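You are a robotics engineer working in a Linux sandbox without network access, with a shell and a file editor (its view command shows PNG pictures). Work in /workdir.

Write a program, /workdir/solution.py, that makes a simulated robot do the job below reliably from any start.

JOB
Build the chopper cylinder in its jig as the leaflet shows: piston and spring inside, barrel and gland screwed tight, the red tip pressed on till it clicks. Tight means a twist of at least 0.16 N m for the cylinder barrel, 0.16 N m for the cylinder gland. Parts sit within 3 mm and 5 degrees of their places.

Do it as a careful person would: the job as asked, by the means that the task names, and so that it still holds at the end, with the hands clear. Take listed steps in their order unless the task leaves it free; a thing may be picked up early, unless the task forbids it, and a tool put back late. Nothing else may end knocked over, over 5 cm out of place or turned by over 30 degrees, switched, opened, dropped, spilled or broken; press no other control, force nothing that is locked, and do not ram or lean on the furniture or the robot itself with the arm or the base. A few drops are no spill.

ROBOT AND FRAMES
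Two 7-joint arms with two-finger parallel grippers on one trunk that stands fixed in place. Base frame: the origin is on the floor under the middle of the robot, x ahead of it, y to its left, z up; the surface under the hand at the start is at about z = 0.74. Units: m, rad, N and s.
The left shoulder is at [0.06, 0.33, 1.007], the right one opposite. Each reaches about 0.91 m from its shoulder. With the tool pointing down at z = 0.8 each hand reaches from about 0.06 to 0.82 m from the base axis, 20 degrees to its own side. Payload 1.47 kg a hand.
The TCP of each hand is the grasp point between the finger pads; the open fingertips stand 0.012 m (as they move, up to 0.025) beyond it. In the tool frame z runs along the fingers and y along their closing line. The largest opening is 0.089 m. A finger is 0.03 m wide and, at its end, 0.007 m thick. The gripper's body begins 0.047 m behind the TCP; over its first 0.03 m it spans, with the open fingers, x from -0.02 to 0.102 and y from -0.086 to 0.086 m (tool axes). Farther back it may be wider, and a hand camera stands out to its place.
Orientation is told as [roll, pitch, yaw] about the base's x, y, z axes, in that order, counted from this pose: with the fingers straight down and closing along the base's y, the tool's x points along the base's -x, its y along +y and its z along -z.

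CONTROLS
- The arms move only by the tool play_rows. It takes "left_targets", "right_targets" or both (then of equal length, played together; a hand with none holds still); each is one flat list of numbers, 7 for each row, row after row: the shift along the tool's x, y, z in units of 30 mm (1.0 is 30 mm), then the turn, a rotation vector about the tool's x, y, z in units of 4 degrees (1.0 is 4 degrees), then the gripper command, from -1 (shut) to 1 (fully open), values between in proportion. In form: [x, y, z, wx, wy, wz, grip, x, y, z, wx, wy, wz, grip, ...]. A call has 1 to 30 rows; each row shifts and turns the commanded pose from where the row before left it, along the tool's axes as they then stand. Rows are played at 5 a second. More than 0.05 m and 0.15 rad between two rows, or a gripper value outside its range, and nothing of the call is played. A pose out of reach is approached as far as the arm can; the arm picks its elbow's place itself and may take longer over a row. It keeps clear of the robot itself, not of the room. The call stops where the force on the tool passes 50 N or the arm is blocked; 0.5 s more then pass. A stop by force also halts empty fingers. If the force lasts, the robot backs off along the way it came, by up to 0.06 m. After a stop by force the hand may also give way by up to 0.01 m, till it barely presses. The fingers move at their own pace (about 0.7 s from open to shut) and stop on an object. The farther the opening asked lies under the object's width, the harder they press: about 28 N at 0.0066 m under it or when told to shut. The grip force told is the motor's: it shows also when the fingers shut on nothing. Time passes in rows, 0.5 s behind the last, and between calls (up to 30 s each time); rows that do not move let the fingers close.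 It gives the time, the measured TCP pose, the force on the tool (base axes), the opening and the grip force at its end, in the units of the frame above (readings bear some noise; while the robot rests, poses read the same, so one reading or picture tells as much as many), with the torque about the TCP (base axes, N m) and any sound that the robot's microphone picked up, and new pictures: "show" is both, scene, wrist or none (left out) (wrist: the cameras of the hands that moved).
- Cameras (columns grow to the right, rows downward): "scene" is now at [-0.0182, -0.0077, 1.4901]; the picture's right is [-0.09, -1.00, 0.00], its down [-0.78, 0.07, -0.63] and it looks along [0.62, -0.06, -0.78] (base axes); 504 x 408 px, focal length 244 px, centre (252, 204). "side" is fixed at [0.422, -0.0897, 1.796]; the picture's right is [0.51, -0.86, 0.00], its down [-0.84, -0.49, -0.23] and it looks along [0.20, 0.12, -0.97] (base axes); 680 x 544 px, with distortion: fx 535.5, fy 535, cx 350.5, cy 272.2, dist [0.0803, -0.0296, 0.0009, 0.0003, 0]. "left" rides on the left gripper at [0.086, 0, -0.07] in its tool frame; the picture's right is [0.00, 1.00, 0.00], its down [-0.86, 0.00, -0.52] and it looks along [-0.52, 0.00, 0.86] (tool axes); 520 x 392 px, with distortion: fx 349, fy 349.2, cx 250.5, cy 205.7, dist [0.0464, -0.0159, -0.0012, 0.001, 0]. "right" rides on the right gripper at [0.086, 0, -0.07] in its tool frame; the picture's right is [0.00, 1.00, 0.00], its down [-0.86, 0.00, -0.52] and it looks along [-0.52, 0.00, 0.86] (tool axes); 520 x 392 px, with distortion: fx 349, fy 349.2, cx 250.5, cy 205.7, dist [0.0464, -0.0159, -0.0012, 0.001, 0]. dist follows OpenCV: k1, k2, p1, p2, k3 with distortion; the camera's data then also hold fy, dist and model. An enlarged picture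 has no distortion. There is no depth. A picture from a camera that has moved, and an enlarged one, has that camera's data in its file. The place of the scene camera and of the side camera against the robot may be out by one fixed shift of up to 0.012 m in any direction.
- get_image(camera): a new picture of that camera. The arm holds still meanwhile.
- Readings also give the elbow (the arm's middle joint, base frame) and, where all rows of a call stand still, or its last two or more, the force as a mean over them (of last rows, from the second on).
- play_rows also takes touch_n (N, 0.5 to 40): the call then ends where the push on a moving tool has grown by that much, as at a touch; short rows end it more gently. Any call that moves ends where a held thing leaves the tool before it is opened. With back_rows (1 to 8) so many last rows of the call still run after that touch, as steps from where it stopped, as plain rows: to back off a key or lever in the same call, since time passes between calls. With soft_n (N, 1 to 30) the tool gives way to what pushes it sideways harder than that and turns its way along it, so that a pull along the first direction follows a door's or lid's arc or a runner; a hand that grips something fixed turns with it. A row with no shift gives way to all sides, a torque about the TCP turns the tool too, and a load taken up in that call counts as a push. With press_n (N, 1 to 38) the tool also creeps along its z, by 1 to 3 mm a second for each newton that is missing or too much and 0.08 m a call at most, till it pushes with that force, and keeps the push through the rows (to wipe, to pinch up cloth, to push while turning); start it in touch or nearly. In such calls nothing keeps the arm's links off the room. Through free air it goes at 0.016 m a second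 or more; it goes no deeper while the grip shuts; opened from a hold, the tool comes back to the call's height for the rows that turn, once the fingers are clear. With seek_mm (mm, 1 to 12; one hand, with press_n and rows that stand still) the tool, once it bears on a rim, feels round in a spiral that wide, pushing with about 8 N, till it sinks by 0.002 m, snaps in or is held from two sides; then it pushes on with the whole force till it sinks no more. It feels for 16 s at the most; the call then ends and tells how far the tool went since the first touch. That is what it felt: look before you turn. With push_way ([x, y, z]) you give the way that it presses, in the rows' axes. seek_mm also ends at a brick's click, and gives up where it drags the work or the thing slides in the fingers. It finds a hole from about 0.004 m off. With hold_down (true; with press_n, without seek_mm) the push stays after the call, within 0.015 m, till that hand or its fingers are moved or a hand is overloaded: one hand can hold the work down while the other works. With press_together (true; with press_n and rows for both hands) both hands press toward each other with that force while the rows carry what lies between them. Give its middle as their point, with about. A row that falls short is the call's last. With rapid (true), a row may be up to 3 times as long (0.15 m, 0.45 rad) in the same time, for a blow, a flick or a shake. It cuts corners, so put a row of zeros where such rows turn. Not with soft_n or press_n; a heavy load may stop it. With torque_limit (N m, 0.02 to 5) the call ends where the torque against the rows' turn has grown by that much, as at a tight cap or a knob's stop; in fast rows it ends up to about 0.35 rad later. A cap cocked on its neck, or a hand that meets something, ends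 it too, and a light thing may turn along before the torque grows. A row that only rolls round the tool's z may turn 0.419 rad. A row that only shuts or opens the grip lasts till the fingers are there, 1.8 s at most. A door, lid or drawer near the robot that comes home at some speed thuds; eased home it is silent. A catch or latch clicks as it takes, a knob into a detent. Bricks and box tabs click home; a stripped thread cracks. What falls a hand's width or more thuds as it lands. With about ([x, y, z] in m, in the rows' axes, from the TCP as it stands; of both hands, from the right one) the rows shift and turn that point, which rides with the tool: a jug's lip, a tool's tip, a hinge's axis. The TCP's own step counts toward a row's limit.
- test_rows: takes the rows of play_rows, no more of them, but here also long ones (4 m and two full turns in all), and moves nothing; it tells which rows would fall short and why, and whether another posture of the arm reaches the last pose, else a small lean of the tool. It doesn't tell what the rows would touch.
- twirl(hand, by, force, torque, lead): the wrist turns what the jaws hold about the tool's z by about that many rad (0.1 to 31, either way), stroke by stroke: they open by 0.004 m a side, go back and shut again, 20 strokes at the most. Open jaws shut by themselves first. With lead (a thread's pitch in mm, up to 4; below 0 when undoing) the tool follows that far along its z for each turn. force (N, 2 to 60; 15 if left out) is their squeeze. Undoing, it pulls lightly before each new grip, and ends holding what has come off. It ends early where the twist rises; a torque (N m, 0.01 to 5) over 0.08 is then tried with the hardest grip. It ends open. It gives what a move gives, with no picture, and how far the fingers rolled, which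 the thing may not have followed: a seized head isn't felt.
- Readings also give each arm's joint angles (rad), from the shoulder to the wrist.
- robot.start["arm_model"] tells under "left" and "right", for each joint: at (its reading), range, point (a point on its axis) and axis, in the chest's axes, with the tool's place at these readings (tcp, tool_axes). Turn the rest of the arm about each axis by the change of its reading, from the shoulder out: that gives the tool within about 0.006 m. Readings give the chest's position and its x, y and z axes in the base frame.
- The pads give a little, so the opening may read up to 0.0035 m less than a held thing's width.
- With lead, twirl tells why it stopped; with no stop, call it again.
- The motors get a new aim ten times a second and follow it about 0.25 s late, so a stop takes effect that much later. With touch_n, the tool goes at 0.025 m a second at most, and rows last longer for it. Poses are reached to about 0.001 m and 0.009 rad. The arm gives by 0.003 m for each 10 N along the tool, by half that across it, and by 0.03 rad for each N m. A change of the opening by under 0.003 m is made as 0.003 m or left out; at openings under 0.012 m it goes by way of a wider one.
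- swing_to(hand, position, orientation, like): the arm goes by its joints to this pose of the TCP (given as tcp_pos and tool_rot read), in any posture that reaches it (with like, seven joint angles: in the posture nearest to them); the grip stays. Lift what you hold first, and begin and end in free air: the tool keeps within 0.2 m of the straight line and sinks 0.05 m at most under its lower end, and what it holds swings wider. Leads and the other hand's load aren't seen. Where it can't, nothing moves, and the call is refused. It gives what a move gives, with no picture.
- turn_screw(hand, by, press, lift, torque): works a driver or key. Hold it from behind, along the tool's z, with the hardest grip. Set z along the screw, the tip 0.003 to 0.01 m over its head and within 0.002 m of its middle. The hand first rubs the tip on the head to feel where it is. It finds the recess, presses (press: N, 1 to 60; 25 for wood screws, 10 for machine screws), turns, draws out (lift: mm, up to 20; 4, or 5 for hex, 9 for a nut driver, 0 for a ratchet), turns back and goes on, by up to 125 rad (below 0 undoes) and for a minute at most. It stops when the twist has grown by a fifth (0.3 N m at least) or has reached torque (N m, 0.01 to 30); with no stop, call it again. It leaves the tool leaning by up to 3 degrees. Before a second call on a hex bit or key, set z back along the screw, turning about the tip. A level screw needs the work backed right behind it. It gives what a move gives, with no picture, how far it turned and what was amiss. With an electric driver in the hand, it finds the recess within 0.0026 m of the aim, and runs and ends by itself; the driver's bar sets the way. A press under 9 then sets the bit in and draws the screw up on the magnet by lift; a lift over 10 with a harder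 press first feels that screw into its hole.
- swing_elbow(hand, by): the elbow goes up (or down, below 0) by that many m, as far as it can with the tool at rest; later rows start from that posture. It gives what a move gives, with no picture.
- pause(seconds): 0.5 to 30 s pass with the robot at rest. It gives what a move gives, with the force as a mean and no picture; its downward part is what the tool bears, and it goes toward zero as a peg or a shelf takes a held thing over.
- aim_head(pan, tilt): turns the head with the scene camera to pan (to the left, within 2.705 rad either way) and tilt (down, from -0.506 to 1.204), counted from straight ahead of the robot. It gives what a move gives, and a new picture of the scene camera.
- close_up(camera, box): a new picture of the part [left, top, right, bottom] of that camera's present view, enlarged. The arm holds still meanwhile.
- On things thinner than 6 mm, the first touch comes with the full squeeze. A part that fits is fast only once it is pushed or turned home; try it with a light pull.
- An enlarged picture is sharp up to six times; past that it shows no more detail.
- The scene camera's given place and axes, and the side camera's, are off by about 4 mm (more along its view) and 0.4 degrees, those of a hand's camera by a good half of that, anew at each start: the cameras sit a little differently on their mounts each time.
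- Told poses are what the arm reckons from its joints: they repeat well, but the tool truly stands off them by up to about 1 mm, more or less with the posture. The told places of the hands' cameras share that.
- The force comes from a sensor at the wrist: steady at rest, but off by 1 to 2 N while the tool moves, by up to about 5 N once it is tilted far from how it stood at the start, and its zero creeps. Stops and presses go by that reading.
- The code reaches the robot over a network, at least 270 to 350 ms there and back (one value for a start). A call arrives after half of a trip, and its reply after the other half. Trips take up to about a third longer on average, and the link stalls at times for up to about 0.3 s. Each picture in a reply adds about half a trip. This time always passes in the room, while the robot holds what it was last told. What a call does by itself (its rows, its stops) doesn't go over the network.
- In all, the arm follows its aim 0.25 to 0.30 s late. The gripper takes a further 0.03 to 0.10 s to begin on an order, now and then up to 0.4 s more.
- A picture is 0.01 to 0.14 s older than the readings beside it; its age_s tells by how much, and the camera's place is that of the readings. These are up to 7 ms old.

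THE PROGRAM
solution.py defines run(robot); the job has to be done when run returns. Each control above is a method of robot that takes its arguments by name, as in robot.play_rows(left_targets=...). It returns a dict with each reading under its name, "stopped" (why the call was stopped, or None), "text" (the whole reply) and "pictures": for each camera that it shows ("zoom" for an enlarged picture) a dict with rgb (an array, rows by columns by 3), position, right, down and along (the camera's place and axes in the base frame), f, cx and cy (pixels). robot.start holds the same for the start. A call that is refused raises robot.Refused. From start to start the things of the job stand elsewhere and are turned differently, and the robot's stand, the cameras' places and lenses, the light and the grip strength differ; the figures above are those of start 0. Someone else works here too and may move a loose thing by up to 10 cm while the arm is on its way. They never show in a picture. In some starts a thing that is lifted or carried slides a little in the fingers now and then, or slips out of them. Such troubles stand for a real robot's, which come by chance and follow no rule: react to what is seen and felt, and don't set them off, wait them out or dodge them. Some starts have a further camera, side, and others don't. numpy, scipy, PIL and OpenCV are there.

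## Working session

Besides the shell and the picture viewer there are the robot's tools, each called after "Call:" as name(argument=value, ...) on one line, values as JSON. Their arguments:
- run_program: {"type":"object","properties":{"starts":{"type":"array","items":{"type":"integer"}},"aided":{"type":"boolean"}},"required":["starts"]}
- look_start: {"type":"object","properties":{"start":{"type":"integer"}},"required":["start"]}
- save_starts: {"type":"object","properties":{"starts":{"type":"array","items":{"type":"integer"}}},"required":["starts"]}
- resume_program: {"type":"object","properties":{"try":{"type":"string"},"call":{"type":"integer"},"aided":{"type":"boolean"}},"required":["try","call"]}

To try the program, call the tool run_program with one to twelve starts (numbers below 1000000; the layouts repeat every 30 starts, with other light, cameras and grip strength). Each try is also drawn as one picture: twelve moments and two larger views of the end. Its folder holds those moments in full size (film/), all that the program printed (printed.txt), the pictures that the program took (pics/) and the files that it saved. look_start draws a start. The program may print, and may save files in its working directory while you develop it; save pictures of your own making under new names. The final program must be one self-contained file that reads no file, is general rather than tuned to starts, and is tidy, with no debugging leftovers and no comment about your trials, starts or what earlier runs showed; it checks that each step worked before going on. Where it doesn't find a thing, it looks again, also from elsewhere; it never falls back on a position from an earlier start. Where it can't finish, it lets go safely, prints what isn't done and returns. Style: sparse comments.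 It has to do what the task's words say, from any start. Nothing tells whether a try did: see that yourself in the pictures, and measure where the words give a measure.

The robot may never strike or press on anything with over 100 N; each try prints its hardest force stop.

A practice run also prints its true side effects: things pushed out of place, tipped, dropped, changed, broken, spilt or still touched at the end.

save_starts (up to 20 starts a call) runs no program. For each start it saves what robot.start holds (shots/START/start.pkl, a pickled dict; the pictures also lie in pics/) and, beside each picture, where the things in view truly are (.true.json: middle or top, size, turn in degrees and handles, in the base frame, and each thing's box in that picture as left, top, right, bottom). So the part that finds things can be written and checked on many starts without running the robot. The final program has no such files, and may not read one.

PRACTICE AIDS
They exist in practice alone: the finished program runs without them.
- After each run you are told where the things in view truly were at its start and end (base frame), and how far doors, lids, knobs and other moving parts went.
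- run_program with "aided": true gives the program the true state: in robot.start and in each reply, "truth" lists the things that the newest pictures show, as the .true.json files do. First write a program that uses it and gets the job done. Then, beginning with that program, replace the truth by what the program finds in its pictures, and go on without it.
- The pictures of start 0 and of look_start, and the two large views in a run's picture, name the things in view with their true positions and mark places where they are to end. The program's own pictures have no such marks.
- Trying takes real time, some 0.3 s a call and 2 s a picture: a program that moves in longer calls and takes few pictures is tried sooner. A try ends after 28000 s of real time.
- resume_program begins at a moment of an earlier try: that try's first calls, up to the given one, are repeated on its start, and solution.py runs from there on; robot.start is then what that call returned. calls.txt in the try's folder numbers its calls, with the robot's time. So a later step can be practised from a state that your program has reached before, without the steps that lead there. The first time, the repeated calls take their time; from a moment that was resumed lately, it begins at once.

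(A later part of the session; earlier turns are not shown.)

```bash
cd /workdir && wc -l src/*.py && cat build.sh && cat src/4_job.py
```

```text
  240 src/1_geometry.py
  368 src/2_vision.py
  187 src/3_hand.py
  638 src/4_job.py
 1433 total
#!/bin/sh
cd /workdir
cat src/1_geometry.py src/2_vision.py src/3_hand.py src/4_job.py > core.py
cat core.py "$@" > solution.py
python3 -m py_compile solution.py && wc -l solution.py
def upright_grip(name, low, yaw, lean):
    """Tool pose that grips a standing part with the lowest finger corner level with the point low on its axis."""
    R, bite = tool_axes(yaw, lean), 0.010
    pinch = low + UP * (bite * np.cos(lean) + 0.015 * abs(np.sin(lean)))
    return pinch - (finger_reach(PARTS[name].width) - bite) * R[:, 2], R


def grips(name, pose):
    """Tool poses that take a part, in one set for each lean."""
    part = PARTS[name]
    if stance(pose) != "lying":
        low = pose.base + (UP * part.bare if stance(pose) == "upright" else pose.axis * (part.height - 0.003))
        for lean in np.radians([0, -7, 7, -14, 14, -21, 21, -28, 28]):
            yield lean, [upright_grip(name, low, yaw, lean) for yaw in YAWS]
        return
    pinch = pose.base + part.waist * pose.axis
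    for side, lean in product((0, np.pi), np.radians([45, 37, 30, 24, 18, 9, 0, -12, -24])):
        bite = min(0.014, (pinch[2] - TABLE - 0.002 - 0.015 * abs(np.sin(lean))) / np.cos(lean))
        R = tool_axes(np.arctan2(pose.axis[1], pose.axis[0]) + side, lean)
        if bite > 0.002:
            yield lean, [(pinch - (finger_reach(part.width) - bite) * R[:, 2], R)]


def pinches(name, pose):
    """Tool places and axes of all ways to pinch a part, and a cost for those that are off its middle or askew."""
    options = []
    for share, across, lean in product((0.2, 0.5, 0.8), (-0.010, 0.0, 0.010), np.radians([-35, -18, 0, 18, 35, 50])):
        pinch = pose.base + share * PARTS[name].height * pose.axis
        bite = min(0.008, (pinch[2] - TABLE - 0.002 - 0.015 * abs(np.sin(lean)) + across * np.sin(lean)) / np.cos(lean))
        for skew in YAWS if bite > 0.002 else ():
            R = tool_axes(np.arctan2(pose.axis[1], pose.axis[0]) + skew, lean)
            price = abs(share - 0.5) + 30 * abs(across) + (stance(pose) == "lying") * abs(np.sin(2 * skew))
            options.append((pinch - R @ [across, 0, finger_reach(0.02) - bite], R, price))
    return (np.array(column) for column in zip(*options))


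def in_hand(name, pose, p, R, either_way=False):
    """A part's pose in the tool frame once the jaws have centred it, counted from its handier end if either will do."""
    held = Pose((pose.base - p) @ R * [1, 0, 1], unit(pose.axis @ R * [1, 0, 1]))
    return min(held, reversed_pose(name, held), key=lambda h: abs(upright_lean(h) + 0.4)) if either_way else held


def landing(held):
    """A cost for how a held part would come to rest on the bench, and the tool's lean for that."""
    options = []
    for quarters in range(-2, 3):
        wanted = upright_lean(held) - quarters * np.pi / 2
        lean = np.clip(wanted, -1.15, 0.5)
        options.append((3 * abs(quarters) + 3 * abs(wanted - lean) + 9 * (abs(wanted - lean) > 0.43), lean))
    return min(options)


class Job:
    def __init__(self, robot):
        self.link, self.bench = Link(robot), Bench()
        self.hands = [Hand(self.link, self.bench, side) for side in ("left", "right")]
        self.scene, self.scene_shift = Camera(self.link, "scene"), np.zeros(3)
        self.done, self.setbacks = [], 0

    def send(self, hand, q):
        """Takes one hand to a posture, with the other out of the way."""
        for other in self.hands:
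            other.goal = q if other is hand else None
            if other is not hand:
                other.park()
        hand.travel(q)

    def survey(self, pan=0.0):
        """Looks over the whole bench with the head; gives the names of the parts seen."""
        bench = self.bench
        for hand in self.hands:
            hand.park()
        lens = Lens.of(self.link.call("aim_head", pan=pan, tilt=0.85)["pictures"]["scene"])
        tiles = product(((0.6, bench.FAR), (bench.NEAR, 0.62)), ((-bench.SIDE, 0.01), (-0.01, bench.SIDE)))
        shots = [self.scene.shoot(lens.project(np.array(list(product(xs, ys, [TABLE]))))) for xs, ys in tiles]
        view, centre = bench.stitch(shots, self.scene_shift), np.array([0.6, 0.0, TABLE])
        if bench.boss is None:
            boss = view.boss(centre)
            if not boss:
                return []
            bench.place_jig(view, boss[1])
        bench.chart(view)
        seen = {name: bench.spot(view, name, centre) for name in PARTS if name not in bench.built}
        seen = {name: pose for name, pose in seen.items() if pose}
        for name, pose in seen.items():
            bench.note(name, pose)
        bench.chart(view)
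        return list(seen)

    def calibrate(self, hand):
        """Looks at the boss from several sides to learn its place and the true mount of the hand's camera."""
        boss, sights, used = self.bench.boss, [], []
        yaws, leans = np.array(list(product(YAWS, np.radians([0, -12, 12, -24, 24])))).T
        axes = np.array([tool_axes(*a) for a in zip(yaws, leans)])
        for distance in (0.19, 0.10, 0.10, 0.19, 0.12, 0.16, 0.14):
            q, cost = hand.rate((boss - distance * axes[:, :, 2])[:, None], axes, hand.opening)
            cost += leans ** 2 + 0.5 * hand.effort(q) + sum(0.5 * (1 + np.cos(yaws - a)) ** 2 for a in used)
            best = np.argmin(cost)
            if len(sights) == 4 or np.isinf(cost[best]):
                continue
            used.append(yaws[best])
            self.send(hand, q[best])
            wide = hand.view().boss(boss)
            view = wide and hand.view(ring_points([(0.032, -0.004)], Pose(wide[1], UP)))
            found = wide and view.boss(wide[1])
            if found:
                sights.append((view.lens, found[0]))
                boss = found[1]
        if len(sights) < 3:
            raise Trouble(f"the {hand.side} hand's camera does not find the jig")

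        def residual(x):
            pose = Pose(np.r_[boss[:2] + x[:2], BOSS_TOP], UP)
            misfits = np.ravel([lens.corrected(x[2:]).misfit(hull, ring_points(BOSS, pose)) for lens, hull in sights])
            return np.r_[0.2 * np.arcsinh(misfits / 0.3), x[2:4] / 0.002, x[4:] / 0.004]

        x = least_squares(residual, np.zeros(8), x_scale=0.002).x
        hand.boss, hand.camera.error = np.r_[boss[:2] + x[:2], BOSS_TOP], x[2:]

    def prepare(self):
        for pan in (0.0, 0.2, -0.2):
            if self.bench.boss is None:
                self.survey(pan)
        if self.bench.boss is None:
            raise Trouble("the jig is not in sight")
        for hand in self.hands:
            if hand.boss is None:
                hand.jaws(OPEN)
                self.calibrate(hand)
                self.scene_shift += hand.boss - self.bench.boss
                self.bench.shift(hand.boss - self.bench.boss)

    def look(self, hand, name):
        """Notes the loose parts in the hand's view; tells whether the named one is among them."""
        bench = self.bench
        p, R = hand.pose()
        view, near = hand.view(), p + R[:, 2] * (p[2] - TABLE) / -R[2, 2]
        seen = {other: bench.spot(view, other, near) for other in PARTS if other not in bench.built}
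        for other, pose in seen.items():
            if pose and (other == name or apart(other, pose, bench.parts.get(other, pose)) < 0.16):
                bench.note(other, pose)
        return bool(seen[name])

    def measure(self, hand, name):
        """Notes the exact pose of a part under the hand; tells whether it is where it was."""
        expected = self.bench.parts[name]
        rings = solid_rings(name) if stance(expected) == "lying" else PARTS[name].outline
        view = hand.view(ring_points([(r + 0.012, z) for r, z in rings], expected))
        pose = self.bench.spot(view, name, expected.base)
        if pose:
            self.bench.note(name, pose, close=True)
        return bool(pose) and not differs(name, pose, expected, 0.007)

    def search(self, name):
        """Looks for a part with the head, then with the hands from all over the bench."""
        if name in self.survey():
            return
        places = [np.array([x, y, TABLE]) for x, y in product((0.46, 0.62, 0.78), (-0.33, -0.11, 0.11, 0.33))]
        last = self.bench.parts.pop(name, None)
        if last:
            places = sorted([last.base, *places], key=lambda place: np.linalg.norm(place - last.base))
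        for place in places:
            hand = self.face(place, 0.21, (0.0, -0.25, 0.25, -0.5))
            if hand and self.look(hand, name):
                return
        raise Trouble(f"the {name} is nowhere to be seen")

    def face(self, point, distance, leans):
        """Points the handier hand at a place and gives it, or None if neither gets there."""
        axes, options = np.array([tool_axes(*a) for a in product(YAWS, leans)]), []
        for hand in self.hands:
            q, cost = hand.rate((point - distance * axes[:, :, 2])[:, None], axes, hand.opening)
            cost += hand.effort(q)
            options.append((cost.min(), hand, q[np.argmin(cost)]))
        cost, hand, q = min(options, key=lambda option: option[0])
        if np.isfinite(cost):
            self.send(hand, q)
            return hand

    def inspect(self, name):
        """Looks at a part from straight above, where its outline leaves the least doubt how it lies."""
        bench = self.bench
        for _ in range(4):
            aim = np.r_[middle(name, bench.parts[name])[:2], TABLE + 0.015]
            hand = self.face(aim, 0.14, (-0.39, -0.3, -0.2))
            if not hand:
                return
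            if not self.look(hand, name):
                hand.shun()
                self.search(name)
            elif np.linalg.norm((middle(name, bench.parts[name]) - aim)[:2]) < 0.03:
                self.measure(hand, name)
                bench.inspected[name] = bench.parts[name]
                return

    def in_place(self, name):
        """Looks into the jig and tells whether a part is there."""
        hand = self.face(self.bench.boss + UP * 0.06, 0.11, SIGNS[name][4] + np.array([0.0, 0.1, -0.1]))
        if not hand:
            raise Trouble("no hand can look into the jig")
        view = hand.view(ring_points([(0.035, 0.01), (0.02, 0.12)], Pose(hand.boss, UP)))
        return view.share(name, hand.boss) > SIGNS[name][3]

    def entry(self, hand, name, held):
        """The best way to bring a held part into place: cost, first posture, track and tool axes."""
        part, lean = PARTS[name], upright_lean(held)
        corners = np.array([(x, 0, finger_reach(part.width)) for x in (-0.015, 0.015)])
        if not -1.3 < lean < 0.55 or ((corners - held.base) @ held.axis).min() < part.sunk:
            return np.inf, None, None, None
        axes = np.array([tool_axes(yaw, lean) for yaw in YAWS])
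        seat = hand.boss + UP * part.seat - axes @ held.base
        clear = 0.02 + (ROD_TOP if "piston" in self.bench.built else BOSS_TOP + part.rim)
        mouth = seat + UP * (clear - BOSS_TOP - part.seat)
        tracks = np.stack([mouth + UP * max(0.01, SAFE - clear), mouth, seat], 1)
        q, cost = hand.rate(tracks, axes, part.width + PLAY, skip=[*self.bench.built, name])
        best = np.argmin(cost + (hand.effort(q) if hand.part else 0))
        return cost[best] + 2 * max(0, -lean - 1.1), q[best], tracks[best], axes[best]

    def choose_grip(self, name, least=0.003, skip=None):
        """The hand, first posture, track and tool axes of the best way to take a part with this much room."""
        pose, options = self.bench.parts[name], []
        for hand, (lean, poses) in product(self.hands, grips(name, pose)):
            p, axes = (np.array(v) for v in zip(*poses))
            tracks = np.stack([p - axes[:, :, 2] * (SAFE - TABLE) / np.cos(lean), p], 1)
            q, cost = hand.rate(tracks, axes, PARTS[name].width + PLAY, [name, skip], least)
            cost += hand.effort(q)
            best = np.argmin(cost)
            if np.isfinite(cost[best]):
                held = in_hand(name, pose, p[best], axes[best], name in self.bench.either_way)
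                onward = min(self.entry(hand, name, held)[0] + 2.5 * (lean + 0.05) ** 2, 3.5 + landing(held)[0])
                options.append((cost[best] + onward, hand, q[best], tracks[best], axes[best]))
        return min(options, key=lambda option: option[0])[1:] if options else None

    def make_room(self, name, least):
        """Clears the way to a part that the fingers can't get at."""
        bench = self.bench
        for other, pose in list(bench.parts.items()):
            near = np.linalg.norm(middle(other, pose) - middle(name, bench.parts[name])) < 0.13
            if near and other not in (name, *bench.built):
                if self.choose_grip(name, least, skip=other) and self.choose_grip(other):
                    self.put_down(self.pick(other))
                    return
        self.drag(name)

    def choose_pinch(self, name, slide):
        """The cost, hand, first posture, track, tool axes and opening of the best way to pinch and slide a part."""
        p, axes, price = pinches(name, self.bench.parts[name])
        hover, options = p + axes[:, :, 2] * (SAFE - TABLE) / axes[:, 2:, 2], []
        tracks = np.stack([hover, p, p + slide, hover + slide], 1)
        for opening in (0.038, 0.048, 0.058, 0.072, OPEN):
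            balls = hand_spheres(opening)
            fit = self.bench.clearance(p[:, None] + balls[:, :3] @ axes.transpose(0, 2, 1), balls[:, 3]) > 0.001
            for hand in self.hands if fit.any() else ():
                q, cost = hand.rate(tracks[fit, :2], axes[fit], opening, least=0.001)
                cost += hand.rate(tracks[fit, 1:], axes[fit], opening, [name], 0.001)[1] + hand.effort(q) + price[fit]
                best = np.argmin(cost)
                options.append((cost[best], hand, q[best], tracks[fit][best], axes[fit][best], opening))
        return min(options, key=lambda option: option[0], default=[np.inf])

    def drag(self, name):
        """Pinches a part any way the fingers fit round it, and slides it to where it can be taken."""
        bench, pose, options = self.bench, self.bench.parts[name], []
        for slide in bench.ways_out(name)[:6]:
            cost, *choice = self.choose_pinch(name, slide)
            if np.isfinite(cost):
                bench.parts[name] = pose._replace(base=pose.base + slide)
                options.append((not self.choose_grip(name), bench.parts[name], *choice))
                bench.parts[name] = pose
                if not options[-1][0]:
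                    break
        if not options:
            bench.forget(name)
            raise Trouble(f"the {name} is out of reach")
        _, goal, hand, q, (_, grip, end, away), R, opening = min(options, key=lambda option: option[0])
        self.send(hand, q)
        if self.look(hand, name) and differs(name, bench.parts[name], pose, 0.005):
< truncated lines 288-325 >
...:
            return hand
        hand.shun()
        hand.move(hover, R)
        return None

    def pick(self, name):
        """Takes a part and lifts it; gives the hand."""
        margins = (0.003, 0.003, 0.003, 0.006, 0.009, 0.003, 0.003)
        hand = next(filter(None, (self.close_in(name, least) for least in margins)), None)
        if not hand:
            raise Trouble(f"the {name} can't be pinned down")
        pose, R = self.bench.parts[name], hand.pose()[1]
        grip, R = min((grip for _, poses in grips(name, pose) for grip in poses),
                      key=lambda grip: np.linalg.norm(grip[1] - R))
        hand.approach(grip, R)
        hand.jaws(0)
        if not hand.holds(name):
            raise Trouble(f"the fingers missed the {name}")
        hand.part, hand.held = name, in_hand(name, pose, *hand.pose(), name in self.bench.either_way)
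        self.bench.forget(name)
        lift = np.array([[grip, grip + UP * (SAFE - TABLE)]])
        straight = np.isfinite(hand.rate(lift, R[None], PARTS[name].width, least=0.0)[1][0])
        hand.move(grip + (UP if straight else R[:, 2] / R[2, 2]) * (SAFE - TABLE), R)
        return hand

    def put_down(self, hand):
        """Sets the held part on a free place that both hands reach, upright if the grip allows."""
        name, held, lean = hand.part, hand.held, landing(hand.held)[1]
        places = np.array(list(product(np.arange(0.40, 0.61, 0.04), np.arange(-0.16, 0.17, 0.04), [TABLE])))
        room = np.minimum(self.bench.clearance(places[:, None] + UP * 0.02, np.zeros(1)),
                          self.bench.lookup(self.bench.top, places) - 0.04)
        price = np.maximum(0, 1 - room / 0.08) * 4 + 3 * np.linalg.norm(places - WORKPLACE, axis=1)
        keep = [i for i in np.argsort(price)[:16] if room[i] > 0.035]
        body = np.vstack([ring_points(solid_rings(name), held),
                          list(product((-0.018, 0.018), [0], [finger_reach(PARTS[name].width) + 0.002]))])
        height = -(body @ tool_axes(0, lean)[2]).min()
        axes = np.array([tool_axes(yaw, lean) for _ in keep for yaw in YAWS]).reshape(-1, 3, 3)
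        rest = np.repeat(places[keep], len(YAWS), 0) - axes @ middle(name, held) * [1, 1, 0] + UP * height
        away = rest - axes[:, :, 2] * 0.06 + UP * 0.01
        tracks = np.stack([rest + UP * (SAFE - TABLE), rest, away, away + UP * 0.1], 1)
        q, cost = hand.rate(tracks, axes, PARTS[name].width + PLAY)
        cost += hand.effort(q) + np.repeat(price[keep], len(YAWS))
        if not np.isfinite(cost).any():
            raise Trouble(f"there is no free place for the {name}")
        best = np.argmin(cost)
        self.send(hand, q[best])
        hand.approach(rest[best] + UP * 0.024, axes[best])
        if not hand.move(rest[best] - UP * 0.012, axes[best], step=0.002, touch_n=3):
            raise Trouble(f"the {name} did not come down on the bench")
        pose = hand.held_pose()
        axis = UP if pose.axis[2] > 0.7 else -UP if pose.axis[2] < -0.7 else unit(pose.axis * [1, 1, 0])
        hand.part, self.bench.parts[name] = None, resting(name, middle(name, pose)[:2], axis)
        hand.jaws(PARTS[name].width + PLAY)
        hand.play(hand.rows([(p, axes[best]) for p in tracks[best, 2:]]))

    def turn_over(self, hand):
        """Notes that the held part is the wrong way up."""
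        hand.held = reversed_pose(hand.part, hand.held)
        self.bench.either_way.discard(hand.part)

    def gauge(self, hand):
        """Feels the boss with the barrel's rim, to learn just how far the barrel stands out of the fingers."""
        R = hand.pose()[1]
        aside = hand.boss - R @ hand.held.base + 0.012 * R[:, 1]
        hand.approach(aside + UP * 0.016)
        if not hand.move(aside - UP * 0.009, step=0.002, touch_n=2):
            raise Trouble("the barrel does not meet the foot")
        error = hand.held_pose().base[2] - BOSS_TOP
        hand.held = hand.held._replace(base=hand.held.base - error * hand.held.axis)
        hand.move(hand.pose()[0] + UP * 0.011)

    def insert(self, hand):
        """Brings the held part into its place and lets go; tells whether it went in."""
        name, part = hand.part, PARTS[hand.part]
        cost, q, track, R = self.entry(hand, name, hand.held)
        if np.isinf(cost):
            return False
        hover, mouth, seat = track
        self.send(hand, q)
        hand.approach(mouth, R)
        self.link.heard = ""

        def over(height):
            return hand.boss + UP * height - hand.pose()[1] @ hand.held.base

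        def proud():
            return hand.held_pose().base[2] - BOSS_TOP - part.seat

        if name == "barrel":
            self.gauge(hand)
        for height in (part.rim + 0.011, part.rim + 0.004, part.seat - (0.0 if name == "spring" else 0.008)):
            if hand.move(over(height), step=0.002, touch_n=3):
                break
        if proud() > 0.002:
            hand.press(8, rows=min(30, 8 + int(proud() / 0.003)))
        if proud() > part.slack:
            hand.press(8, rows=2, seek_mm=4)
        seated = proud() < part.slack
        if name == "barrel" and proud() < -0.003:
            # The barrel's ends look alike, but only one takes the foot's thread; the other slips over it.
            seated = False
            self.turn_over(hand)
        if name == "tip" and seated:
            self.press_home(hand)
            # Unless the push is eased first, the fingers plunge once they are open.
            hand.press(3)
        if seated:
            hand.part = None
            self.bench.build_in(name)
            hand.jaws(part.width + PLAY)
        p, R = hand.pose()
        hand.play(hand.rows([(np.r_[p[:2], mouth[2]], R), (hover, R)], step=0.01))
        return seated

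    def choose_sweep(self, name):
        """The hand, first posture, first yaw, span and lean of the best stroke around a part in the jig."""
        part, options = PARTS[name], []
        yaws = np.linspace(0, -2 * np.pi, 48, endpoint=False)
        for hand, lean in product(self.hands, np.radians([0, -6, 6, -12, 12, -18, 18])):
            low = hand.boss + UP * (part.seat + part.bare - 0.002)
            p, axes = (np.array(v) for v in zip(*[upright_grip(name, low, yaw, lean) for yaw in yaws]))
            q, cost = hand.rate(np.stack([p - 0.07 * axes[:, :, 2], p], 1), axes, part.width + PLAY, self.bench.built)
            for first, steps in product(range(48), (20, 16, 12, 8, 5)):
                window = (first + np.arange(steps + 1)) % 48
                if np.abs(np.diff(q[window], axis=0)).max() < 0.5:
                    price = cost[window].mean() + 0.3 * cost[window].max() + 4 * lean ** 2 + 8 / steps
                    price += 0.5 * hand.effort(q[[first]])[0]
                    options.append((price, hand, q[first], yaws[first], steps * 2 * np.pi / 48, lean))
        best = min(options, key=lambda option: option[0])
        if np.isinf(best[0]):
            raise Trouble(f"no hand has room to turn the {name}")
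        return best[1:]

    def screw(self, name):
        """Turns a part down its thread, pushing lightly to keep the foot seated, and tightens it by the twist felt."""
        part = PARTS[name]
        hand, q, yaw, span, lean = self.choose_sweep(name)
        low = hand.boss + UP * (part.seat + part.bare - 0.002)

        def at(angle):
            return upright_grip(name, low - UP * PITCH * angle / (2 * np.pi), yaw - angle, lean)

        def angle():
            x = hand.pose()[1][:, 0]
            return (yaw - np.arctan2(-x[1], -x[0]) + 1.0) % (2 * np.pi) - 1.0

        def arc(goal):
            return hand.rows([at(a) for a in np.linspace(angle(), goal, int(abs(goal - angle()) / 0.135) + 2)[1:]])

        def twist():
            return (hand.read("torque") + np.cross(hand.pose()[0] - low, hand.read("contact_force")))[2]

        self.send(hand, q)
        hand.jaws(part.width + PLAY)
        hand.approach(*at(0))
        turned, snug, peak = 0.0, False, 0.0
        while turned < 5 * 2 * np.pi:
            idle = twist()
            hand.jaws(0)
            if not hand.holds(name):
                self.bench.forget(name)
                raise Trouble(f"the {name} is not where it should be turned")
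            if snug:
                peak = 0.0
                for step in np.arange(0.05, min(span, 0.7), 0.05):
                    hand.move(*at(angle() + 0.05), **hand.pushing(SEATING))
                    peak = max(peak, twist() - idle)
                    if peak > TWIST_AIMED or (step > 0.22 and peak < 0.06):
                        break
                snug = peak > 0.06
            else:
                snug = hand.play(arc(span), torque_limit=0.1, **hand.pushing(SEATING))
            turned += max(angle(), 0.5)
            hand.jaws(part.width + PLAY)
            if peak > 1.25 * TWIST_NEEDED:
                break
            hand.play(arc(0))
        p, R = hand.pose()
        if peak < 0.06:
            self.take_off(hand, name)
            self.turn_over(hand)
            raise Trouble(f"the {name} does not take the thread")
        hand.move(p - 0.07 * R[:, 2])
        if peak <= 1.25 * TWIST_NEEDED:
            raise Trouble(f"the {name} does not come tight")

    def take_off(self, hand, name):
        """Lifts off a part between the fingers that has not gone on as it should, unless the work would come along."""
        held = in_hand(name, Pose(hand.boss + UP * PARTS[name].seat, UP), *hand.pose())
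        hand.jaws(0)
        if hand.move(hand.pose()[0] + UP * 0.085, step=0.01, touch_n=4):
            raise Trouble(f"the {name} is stuck")
        hand.part, hand.held = name, held
        self.bench.forget(name)

    def snapped(self):
        return "snap" in self.link.heard

    def press_home(self, hand):
        """Pushes harder and harder till the tip is heard to click, or the fingers slide over it."""
        lowest = hand.pose()[0][2] - 0.011
        for force in (20, 29, 38):
            if not self.snapped() and hand.pose()[0][2] > lowest:
                hand.press(force, rows=8)

    def square(self, name):
        """Pinches a part from two sides, so that it stands straight; gives the hand, open around it."""
        part = PARTS[name]
        hand, q, yaw, span, lean = self.choose_sweep(name)
        self.send(hand, q)
        hand.jaws(part.width + PLAY)
        for angle in (0, min(span, np.pi / 2)):
            hand.approach(*upright_grip(name, hand.boss + UP * (part.seat + part.bare), yaw - angle, lean))
            hand.jaws(0)
            if not hand.holds(name):
                self.take_off(hand, name)
                raise Trouble(f"the {name} does not sit straight")
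            hand.jaws(part.width + PLAY)
        return hand

    def click(self):
        """Presses on the tip with shut fingers; tells whether it has clicked home."""
        options = []
        for hand, lean in product(self.hands, np.radians([0, -8, 8, -16, 16, -24])):
            axes = np.array([tool_axes(yaw, lean) for yaw in YAWS])
            corner = [0.012 * np.sign(lean), 0, finger_reach(0)]
            home = hand.boss + UP * (PARTS["tip"].home + PARTS["tip"].height + 0.003 * abs(lean)) - axes @ corner
            q, cost = hand.rate(np.stack([home + UP * 0.03, home], 1), axes, 0.0, self.bench.built)
            best = np.argmin(cost + hand.effort(q))
            options.append((cost[best] + 5 * lean ** 2, hand, q[best], home[best], axes[best]))
        cost, hand, q, home, R = min(options, key=lambda option: option[0])
        if np.isinf(cost):
            raise Trouble("no hand has room to press the tip")
        self.send(hand, q)
        hand.jaws(0)
        hand.approach(home + UP * 0.012, R)
        if not hand.move(home - UP * 0.004, R, step=0.002, touch_n=3):
            self.bench.forget("tip")
            raise Trouble("the tip is not under the fingers")
        self.press_home(hand)
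        if not self.snapped():
            hand.move(hand.pose()[0] - UP * 0.006, step=0.001)
        clicked = self.snapped() or hand.pose()[0][2] - home[2] < 0.001
        hand.move(home + UP * 0.06, step=0.01)
        return clicked

    def fit(self, name):
        """Builds one part in; it is set down and taken afresh till the grip suits."""
        bench = self.bench
        if self.setbacks and name not in bench.built and self.in_place(name):
            bench.build_in(name)
        for _ in range(6):
            if name not in bench.built:
                hand = self.pick(name)
                if not self.insert(hand):
                    self.put_down(hand)
        if name not in bench.built:
            raise Trouble(f"the {name} won't go in")
        if name in THREADED:
            self.screw(name)
            return
        if name == "tip" and not self.snapped():
            hand = self.square(name)
            hand.move(hand.pose()[0] + UP * 0.035)
            if not self.click():
                self.take_off(self.square(name), name)
                raise Trouble("the tip has not clicked home")
        if not self.in_place(name):
            bench.forget(name)
            raise Trouble(f"the {name} does not show in its place")

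    def let_go(self):
        """Sets down what is held and lifts the hands off the work."""
        for hand in self.hands:
            p, R = hand.pose()
            if p[2] < SAFE + 0.08:
                if not hand.part:
                    hand.jaws(max(hand.opening, hand.read("gripper_width") + PLAY / 2))
                hand.move(p + (UP if hand.part else -R[:, 2]) * (SAFE + 0.08 - p[2]), touch_n=8)
            if hand.part:
                self.put_down(hand)

    def withdraw(self):
        self.let_go()
        for hand in self.hands:
            hand.park()

    def attempt(self, step, *arguments):
        """Runs a step, and after trouble again from a safe state."""
        for hand in self.hands:
            hand.shunned = []
        self.setbacks = 0
        while True:
            try:
                if self.setbacks:
                    self.let_go()
                return step(*arguments)
            except Trouble as trouble:
                self.setbacks += 1
                if self.setbacks == TRIES:
                    raise
                print(f"Trying again: {trouble}.")
                self.bench.inspected.clear()
                for hand in self.hands:
                    hand.shun()

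    def build(self):
        self.attempt(self.prepare)
        for name in PARTS:
            self.attempt(self.fit, name)
            self.done.append(name)


def run(robot):
    job = Job(robot)
    try:
        job.build()
        print("The cylinder is built.")
    except Exception as trouble:
        print(f"Stopped: {trouble}. Not done: {', '.join(name for name in PARTS if name not in job.done)}.")
    try:
        job.attempt(job.withdraw)
    except Trouble as trouble:
        print(f"The hands are not parked: {trouble}.")
```

```bash
cd /workdir && cat src/3_hand.py && cat src/1_geometry.py && cat dev/ed.py
```

```text
class Link:
    """Calls the robot and keeps its newest readings."""

    def __init__(self, robot):
        self.robot, self.readings, self.heard = robot, dict(robot.start), ""

    def call(self, tool, **arguments):
        try:
            reply = getattr(self.robot, tool)(**arguments)
        except self.robot.Refused as refusal:
            raise Refusal(f"{tool} was refused ({refusal})") from refusal
        self.readings.update(reply)
        self.heard += "".join(line for line in reply["text"].splitlines() if "heard" in line)
        return reply


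class Hand:
    """One arm with its gripper and camera."""

    PARKED = np.array([-0.86, -0.65, 0.0, 2.52, 0.0, 1.28])

    def __init__(self, link, bench, side):
        start = link.readings
        self.link, self.bench, self.side = link, bench, side
        self.arm = Arm(start["arm_model"][side], np.array(start["chest position"]))
        self.camera = Camera(link, side)
        lens, (p, R) = Lens.of(start["pictures"][side]), self.pose()
        self.mount = lens._replace(position=(lens.position - p) @ R, axes=R.T @ lens.axes)
        self.opening = OPEN
        self.part = self.held = self.boss = None
        self.goal, self.shunned = None, []

    def read(self, what):
        return np.array(self.link.readings[f"{self.side}_{what}"])

    def pose(self):
        return self.read("tcp_pos"), Rotation.from_euler("xyz", self.read("tool_rot")).as_matrix() @ TOOL_DOWN

    def joints(self):
        return self.read("joint angles")

    def holds(self, name):
        return abs(self.read("gripper_width") - PARTS[name].width + 0.001) < 0.0035

    def held_pose(self):
        p, R = self.pose()
        return Pose(p + R @ self.held.base, R @ self.held.axis)

    def view(self, points=None):
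        """A picture from the hand's camera, enlarged around some points if they are given."""
        p, R = self.pose()
        return self.camera.view(None if points is None else self.mount.project((points - p) @ R))

    def act(self, tool, **arguments):
        """Runs one motion call and tells whether it was stopped."""
        reply = self.link.call(tool, **arguments)
        if self.part and self.read("gripper_width") < PARTS[self.part].width - 0.0045:
            name, self.bench.parts[self.part] = self.part, resting(self.part, self.pose()[0][:2], UP)
            self.part = self.held = None
            self.jaws(PARTS[name].width + PLAY)
            raise Trouble(f"the {name} slipped out of the fingers")
        return bool(reply["stopped"])

    def row(self, shift=(0, 0, 0), spin=(0, 0, 0)):
        grip = np.clip(2 * self.opening / OPEN - 1, -1, 1)
        return [float(v) for v in (*np.divide(shift, 0.03), *np.degrees(spin) / 4, grip)]

    def rows(self, path, step=0.03):
        """Rows that lead from the present pose through the poses of a path."""
        (p, R), rows = self.pose(), []
        for goal, axes in path:
            spin = rotvec(R.T @ axes)
            n = int(max(np.linalg.norm(goal - p) / step, np.linalg.norm(spin) / 0.148)) + 1
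            rows += [self.row((goal - p) @ R @ turn(spin * i / n) / n, spin / n) for i in range(n)]
            p, R = goal, axes
        return rows

    def play(self, rows, **guards):
        for first in range(0, len(rows), 30):
            if self.act("play_rows", **{f"{self.side}_targets": sum(rows[first:first + 30], [])}, **guards):
                return True
        return False

    def move(self, p, R=None, step=0.03, **guards):
        return self.play(self.rows([(p, self.pose()[1] if R is None else R)], step), **guards)

    def approach(self, p, R=None):
        """A straight move near things, which must neither touch nor fall short."""
        for tolerance in (0.002, 0.004):
            if self.move(p, R, touch_n=5):
                raise Trouble("the hand met something on its way")
            if np.linalg.norm(self.pose()[0] - p) < tolerance:
                return
        raise Trouble("the arm fell short")

    def jaws(self, opening):
        self.opening = min(opening, OPEN)
        self.play([self.row()])

    def pushing(self, force):
        """The options that make rows push straight down, whatever the tool's lean."""
        return dict(press_n=force, push_way=[float(v) for v in -self.pose()[1][2]])

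    def press(self, force, rows=6, **options):
        self.play([self.row()] * rows, **self.pushing(force), **options)

    def balls(self):
        if self.part:
            return np.vstack([hand_spheres(PARTS[self.part].width), part_spheres(self.part, self.held)])
        return hand_spheres(self.opening)

    def rate(self, tracks, axes, opening, skip=(), least=0.003):
        """For tracks of straight moves: the posture at the start of each, and a cost for reach and room."""
        balls = hand_spheres(opening)
        first, cost = self.arm.inverse(tracks[:, 0], axes)
        q, gap = first.copy(), np.full(len(first), 1.0)
        for k in range(tracks.shape[1]):
            live = np.isfinite(cost)
            if not live.any():
                break
            after, more = self.arm.inverse(tracks[live, k], axes[live], q[live]) if k else (q[live], cost[live])
            for s in (0.25, 0.5, 0.75, 1.0) if k else (1.0,):
                spheres = self.arm.spheres(q[live] + s * (after - q[live]), balls)
                gap[live] = np.minimum(gap[live], self.bench.clearance(*spheres, skip))
            jump = np.abs(after - q[live]).max(1) > 1.0
            cost[live], q[live] = np.where(jump, np.inf, np.maximum(cost[live], more)), after
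        return first, np.where(gap > least, cost + 2 * np.maximum(0, 1 - gap / 0.025) ** 2, np.inf)

    def effort(self, q):
        """A cost for going to each posture; those that have not worked out are dearer, so that others get tried."""
        far = np.abs(q - self.joints()).max(1)
        return 0.08 * far + 0.3 * (far > 0.25) + sum(np.abs(q - bad).max(1) < 0.35 for bad in self.shunned)

    def shun(self):
        if self.goal is not None:
            self.shunned.append(self.goal)

    def route(self, goal):
        """Postures that lead to a goal with room to spare; the shoulder lifts and the elbow folds as needed."""
        start, balls = self.joints(), self.balls()

        def gaps(q):
            return self.bench.clearance(*self.arm.spheres(q, balls))

        ends = gaps(np.array([start, goal]))
        best = (-np.inf, None)
        detours = product((0.08, 0.16, 0.3, 0.5), (0, 0.25, 0.5), ((0.5,), (0.15, 0.85), (0, 1)))
        for lift, fold, shares in [(0, 0, ()), *detours]:
            stops = [start + s * (goal - start) + [0, -lift, 0, fold, 0, -0.5 * fold, 0] for s in shares] + [goal]
            if any((q > self.arm.limits[:, 1] - 0.05).any() for q in stops[:-1]):
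                continue
            q = np.vstack([np.linspace(a, b, 25) for a, b in zip([start] + stops, stops)])
            p = self.arm.forward(q)[0]
            wanted = np.minimum(ends[0] + 0.2 * np.linalg.norm(p - p[0], axis=1),
                                ends[1] + 0.2 * np.linalg.norm(p - p[-1], axis=1)).clip(None, 0.03) - 0.003
            spare = (gaps(q) - wanted).min()
            if spare >= 0:
                return stops
            best = max(best, (spare, stops), key=lambda b: b[0])
        if best[0] < -0.018:
            raise Trouble("there is no clear way for the arm")
        return best[1]

    def swing(self, q, splits=3):
        p, R = (v[0] for v in self.arm.forward(q[None])[:2])
        angles = Rotation.from_matrix(R @ TOOL_DOWN).as_euler("xyz")
        try:
            stopped = self.act("swing_to", hand=self.side, position=p.tolist(), orientation=angles.tolist(),
                               like=q.tolist())
        except Refusal:
            stopped = not splits and self.move(p, R)
            if splits:
                self.swing((self.joints() + q) / 2, splits - 1)
                self.swing(q, splits - 1)
        if stopped:
            raise Trouble("the arm was stopped on its way")

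    def travel(self, goal):
        if np.abs(goal - self.joints()).max() > 0.02:
            for q in self.route(goal):
                self.swing(q)

    def park(self):
        if np.abs(self.joints()[:6] - self.PARKED).max() > 0.2:
            self.travel(np.r_[self.PARKED, np.clip(self.joints()[6], -2.0, 2.0)])


"""Builds the chopper cylinder in its jig: barrel, piston, spring, gland, tip."""
from collections import namedtuple
from functools import partial
from itertools import product

import cv2
import numpy as np
from scipy.optimize import least_squares
from scipy.spatial.transform import Rotation

UP = np.array([0.0, 0.0, 1.0])
TOOL_DOWN = np.diag([-1.0, 1.0, -1.0])
TABLE = 0.74
BOSS_TOP = TABLE + 0.044
ROD_TOP = BOSS_TOP + 0.104
SAFE = TABLE + 0.12
WORKPLACE = np.array([0.5, 0.0, TABLE])
OPEN = 0.0888
PLAY = 0.016
PITCH = 0.0015
TRIES = 8
TWIST_NEEDED, TWIST_AIMED = 0.16, 0.25
SEATING = 4

Pose = namedtuple("Pose", "base axis")
Part = namedtuple("Part", "height solid colour outline dims eyes width bare sunk waist rim seat slack home")

# solid: (radius, from, to) cylinders along the axis. outline: (radius, height) rings that bound the colour.
# dims: heights up to which it may mirror the bench. eyes: radii of the dark spots in its base and top.
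# width: across the grip. bare, sunk: length left free under the fingers, as a rule and at the least.
# waist: where it is taken when it lies.
# rim, seat, home: height of its base over the boss as it enters, as it is let go, and in the end.
# slack: how far over its seat it may stop and still be in.
PARTS = {
    "barrel": Part(0.070, [(0.020, 0, 0.070)],
                   "blue", [(0.0198, 0.0005), (0.0198, 0.0695)], [0.0], None,
                   0.040, 0.044, 0.006, 0.035, 0.0, -0.005, 0.0025, -0.010),
    "piston": Part(0.104, [(0.0155, 0, 0.014), (0.006, 0.014, 0.104)],
                   "yellow", [(0.0156, 0.0005), (0.0156, 0.0135)], [0.0, 0.0095], None,
                   0.012, 0.078, 0.066, 0.045, 0.060, 0.0, 0.012, 0.0),
    "spring": Part(0.036, [(0.014, 0, 0.036)],
                   "yellow", [(0.0139, 0.0012), (0.0139, 0.0348)], [0.0], None,
                   0.028, 0.018, 0.016, 0.018, 0.060, 0.045, 0.010, 0.014),
    "gland": Part(0.0255, [(0.0155, 0, 0.008), (0.022, 0.008, 0.0255)],
                  "grey", [(0.015, 0.0), (0.0217, 0.0085), (0.0217, 0.022), (0.011, 0.025)], [0.015], (0.0066, 0.0091),
                  0.0424, 0.007, 0.004, 0.015, 0.104, 0.057, 0.010, 0.052),
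    "tip": Part(0.018, [(0.011, 0, 0.018)],
                "red", [(0.0109, 0.0005), (0.0109, 0.0153), (0.0101, 0.0172), (0.0082, 0.018)], [0.0017], (0.0062, 0.0),
                0.022, 0.003, -0.012, 0.009, 0.104, 0.100, 0.0025, 0.094),
}
SYMMETRIC = ("barrel", "spring")
THREADED = ("barrel", "gland")
# Where each part shows once it is built in: radius, heights over the boss, least share in its colour, lean to see it.
SIGNS = {"barrel": (0.018, 0.020, 0.045, 0.7, 0.0), "piston": (0.011, 0.014, 0.014, 0.3, -0.5),
         "spring": (0.013, 0.041, 0.050, 0.15, 0.0), "gland": (0.016, 0.074, 0.076, 0.7, 0.0),
         "tip": (0.005, 0.108, 0.112, 0.7, 0.0)}
FITTING = [(0.0085, 0.025), (0.0085, 0.046)]
BOSS = [(0.0158, -0.010), (0.0158, -0.0027), (0.0134, 0.0)]
# Half length, half width and top of the jig's plate and of the clamped foot.
JIG = [(0.064, 0.042, TABLE + 0.017), (0.037, 0.042, TABLE + 0.036)]


class Trouble(Exception):
    """A step did not work out."""


class Refusal(Trouble):
    """The robot would not take a call."""


def turn(vector):
    return Rotation.from_rotvec(vector).as_matrix()


def rotvec(matrix):
    return Rotation.from_matrix(matrix).as_rotvec()


def unit(v):
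    return v / np.linalg.norm(v)


def heading(angle):
    return np.array([np.cos(angle), np.sin(angle), 0.0])


def tool_axes(yaw, lean=0.0):
    """Tool pointing down and leaning toward yaw; a positive lean lowers the hand's camera."""
    return turn(UP * yaw) @ turn([0.0, -lean, 0.0]) @ TOOL_DOWN


YAWS = np.linspace(0, 2 * np.pi, 24, endpoint=False)
COMPASS = np.array([heading(a)[:2] for a in np.linspace(0, 2 * np.pi, 48, endpoint=False)])


def ring_points(rings, pose):
    a = unit(np.cross(pose.axis, [0.31, 0.57, 0.76]))
    circle = COMPASS @ np.array([a, np.cross(pose.axis, a)])
    return np.vstack([pose.base + z * pose.axis + r * circle for r, z in rings])


def solid_rings(name):
    return [(r, z) for r, low, high in PARTS[name].solid for z in (low, high)]


def outline(name, dim, pose):
    return np.maximum(ring_points(PARTS[name].outline, pose), [-np.inf, -np.inf, TABLE + dim])


def middle(name, pose):
    return pose.base + pose.axis * PARTS[name].height / 2


def apart(name, pose, other):
    return np.linalg.norm(middle(name, pose) - middle(name, other))


def differs(name, pose, other, distance):
    return apart(name, pose, other) > distance or pose.axis @ other.axis < 0.985


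def reversed_pose(name, pose):
    return Pose(pose.base + pose.axis * PARTS[name].height, -pose.axis)


def resting(name, xy, axis):
    """The pose of a part on the bench top with its middle over xy."""
    base = np.r_[xy, 0.0] - axis * PARTS[name].height / 2
    lowest = min(z * axis[2] - r * np.hypot(*axis[:2]) for r, z in solid_rings(name))
    return Pose(np.r_[base[:2], TABLE - lowest], axis)


def lying(name, xy, direction):
    """The pose of a part on its side; the piston's rod slopes down to the bench."""
    return resting(name, xy, unit(heading(direction) - UP * (0.105 if name == "piston" else 0.0)))


def stance(pose):
    return "upright" if pose.axis[2] > 0.7 else "inverted" if pose.axis[2] < -0.7 else "lying"


def upright_lean(held):
    """The lean of the tool at which a held part stands upright."""
    return np.arctan2(-held.axis[0], -held.axis[2])


def finger_reach(opening):
    """How far the fingertips stand beyond the TCP; they move on an arc."""
    return np.sqrt(0.055 ** 2 - (opening / 2 - 0.009) ** 2) - 0.030


def hand_spheres(opening):
    """Spheres (x, y, z, radius) in the tool frame that cover fingers, body, camera and wrist."""
    tip, half = finger_reach(opening), opening / 2
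    balls = []
    for side in (-1, 1):
        for x in (-0.0125, 0.0, 0.0125):
            balls += [(x, side * (half + y), tip - z, r) for y, z, r in
                      ((0.0035, 0.003, 0.003), (0.005, 0.013, 0.005), (0.007, 0.025, 0.007))]
        for x in (-0.008, 0.008):
            balls += [(x, side * (half + 0.011), tip - 0.042, 0.013), (x, side * (half + 0.018), tip - 0.062, 0.018)]
        balls += [(0, side * (half / 2 + y), z, r) for y, z, r in ((0.054, -0.051, 0.01), (0.043, -0.068, 0.024))]
        balls += [(0, side * 0.025, -0.10, 0.042)] + [(-0.046, side * 0.008, z, 0.016) for z in (-0.094, -0.114)]
        balls += [(x, side * 0.009, z, 0.010) for x in (0.078, 0.096) for z in (-0.066, -0.088)]
    balls += [(0, 0, -0.065, 0.018), (0.06, 0, -0.115, 0.016)]
    balls += [(0, 0, z, 0.048) for z in (-0.14, -0.18, -0.22, -0.26)]
    return np.array(balls)


def part_spheres(name, pose):
    balls = []
    for r, low, high in PARTS[name].solid:
        inset = min(0.7 * r, (high - low) / 2)
        for z in np.linspace(low + inset, high - inset, 1 + int((high - low) / 0.02)):
            balls.append((*(pose.base + z * pose.axis), 1.1 * r))
    return np.array(balls)


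class Arm:
    """Kinematics of one arm; every method takes and gives a batch."""

    def __init__(self, model, chest):
        self.at = np.array(model["at"])
        self.limits = np.array(model["range"])
        self.points = np.array(model["point"]) + chest
        self.axes = np.array([unit(np.array(a)) for a in model["axis"]])
        self.tcp = np.array(model["tcp"]) + chest
        self.tool = Rotation.from_matrix(np.array(model["tool_axes"]).T).as_matrix()
        self.shoulder = self.points[0]

    def forward(self, q):
        n = len(q)
        R, t = np.tile(np.eye(3), (n, 1, 1)), np.zeros((n, 3))
        points, axes = np.empty((n, 7, 3)), np.empty((n, 7, 3))
        for i in range(7):
            points[:, i], axes[:, i] = R @ self.points[i] + t, R @ self.axes[i]
            R = R @ turn(np.outer(q[:, i] - self.at[i], self.axes[i]))
            t = points[:, i] - R @ self.points[i]
        return R @ self.tcp + t, R @ self.tool, points, axes

    def seed(self, p, R):
        """Elbow-up postures that face the given tool poses."""
        out = p - 0.2 * R[:, :, 2] - self.shoulder
        q = np.tile([0.0, 0.3, 0.0, 1.8, 0.0, 1.0, 0.0], (len(p), 1))
        q[:, 0] = np.arctan2(out[:, 1], out[:, 0]) * self.axes[0, 2]
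        _, now, _, axes = self.forward(q)
        a, b = now[:, :, 1], R[:, :, 1]
        q[:, 6] = np.arctan2(np.sum(np.cross(a, b) * axes[:, 6], 1), np.sum(a * b, 1))
        return q

    def inverse(self, p, R, q=None):
        """Joint angles for tool poses, and a cost that is infinite where the arm can't work."""
        q = self.seed(p, R) if q is None else q.copy()
        pull = np.array([0, 0, 1e-4, 0, 0.6e-4, 0, 0])
        for _ in range(30):
            at, axes_now, points, axes = self.forward(q)
            error = np.hstack([p - at, 0.3 * rotvec(R @ axes_now.transpose(0, 2, 1))])
            Jt = np.concatenate([np.cross(axes, at[:, None] - points), 0.3 * axes], 2)
            A = Jt @ Jt.transpose(0, 2, 1) + np.diag(pull + 3e-4)
            step = np.linalg.solve(A, Jt @ error[:, :, None] - (pull * q)[:, :, None])[:, :, 0]
            q += step * np.minimum(1, 0.4 / (np.abs(step).max(1, keepdims=True) + 1e-9))
        q[:, 6] = (q[:, 6] + np.pi) % (2 * np.pi) - np.pi
        room = np.minimum(q - self.limits[:, 0], self.limits[:, 1] - q).min(1)
        stretch = np.linalg.norm(points[:, 4] - self.shoulder, axis=1)
        elbow_up = points[:, 3, 2] > (self.shoulder[2] + points[:, 4, 2]) / 2
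        off_body = (points[:, 4, 0] > 0.22) & (np.hypot(*(points[:, 4] - self.shoulder * [1, -1, 1]).T[:2]) > 0.32)
        good = (np.linalg.norm(error, axis=1) < 0.002) & (room > 0.2) & (stretch < 0.642) & elbow_up & off_body
        cost = (np.maximum(0, stretch - 0.625) / 0.017) ** 2 + 2 * np.maximum(0, 0.5 - room)
        cost += 0.5 * q[:, 2] ** 2 + 0.3 * q[:, 4] ** 2
        return q, np.where(good, cost, np.inf)

    def spheres(self, q, balls):
        """Centres and radii of the spheres that cover the forearm and the given tool-frame spheres."""
        p, R, points, _ = self.forward(q)
        hand = p[:, None] + balls[:, :3] @ R.transpose(0, 2, 1)
        elbow, wrist, flange = points[:, 3], points[:, 4], p - 0.25 * R[:, :, 2]
        links = [wrist + (elbow - wrist) * s for s in (0, 0.2, 0.4, 0.6, 0.8, 1)] + [(wrist + flange) / 2]
        return np.concatenate([hand, np.stack(links, 1)], 1), np.r_[balls[:, 3], [0.055] * 4, 0.07, 0.07, 0.055]


def edit(f,*pairs):
    p='/workdir/src/'+f; s=open(p).read()
    for a,b in pairs:
        if isinstance(a,tuple):
            i=s.index(a[0]); j=s.index(a[1],i+1) if a[1] else len(s); s=s[:i]+b+s[j:]
        else:
            assert s.count(a)==1,(s.count(a),a); s=s.replace(a,b)
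    open(p,'w').write(s)
```

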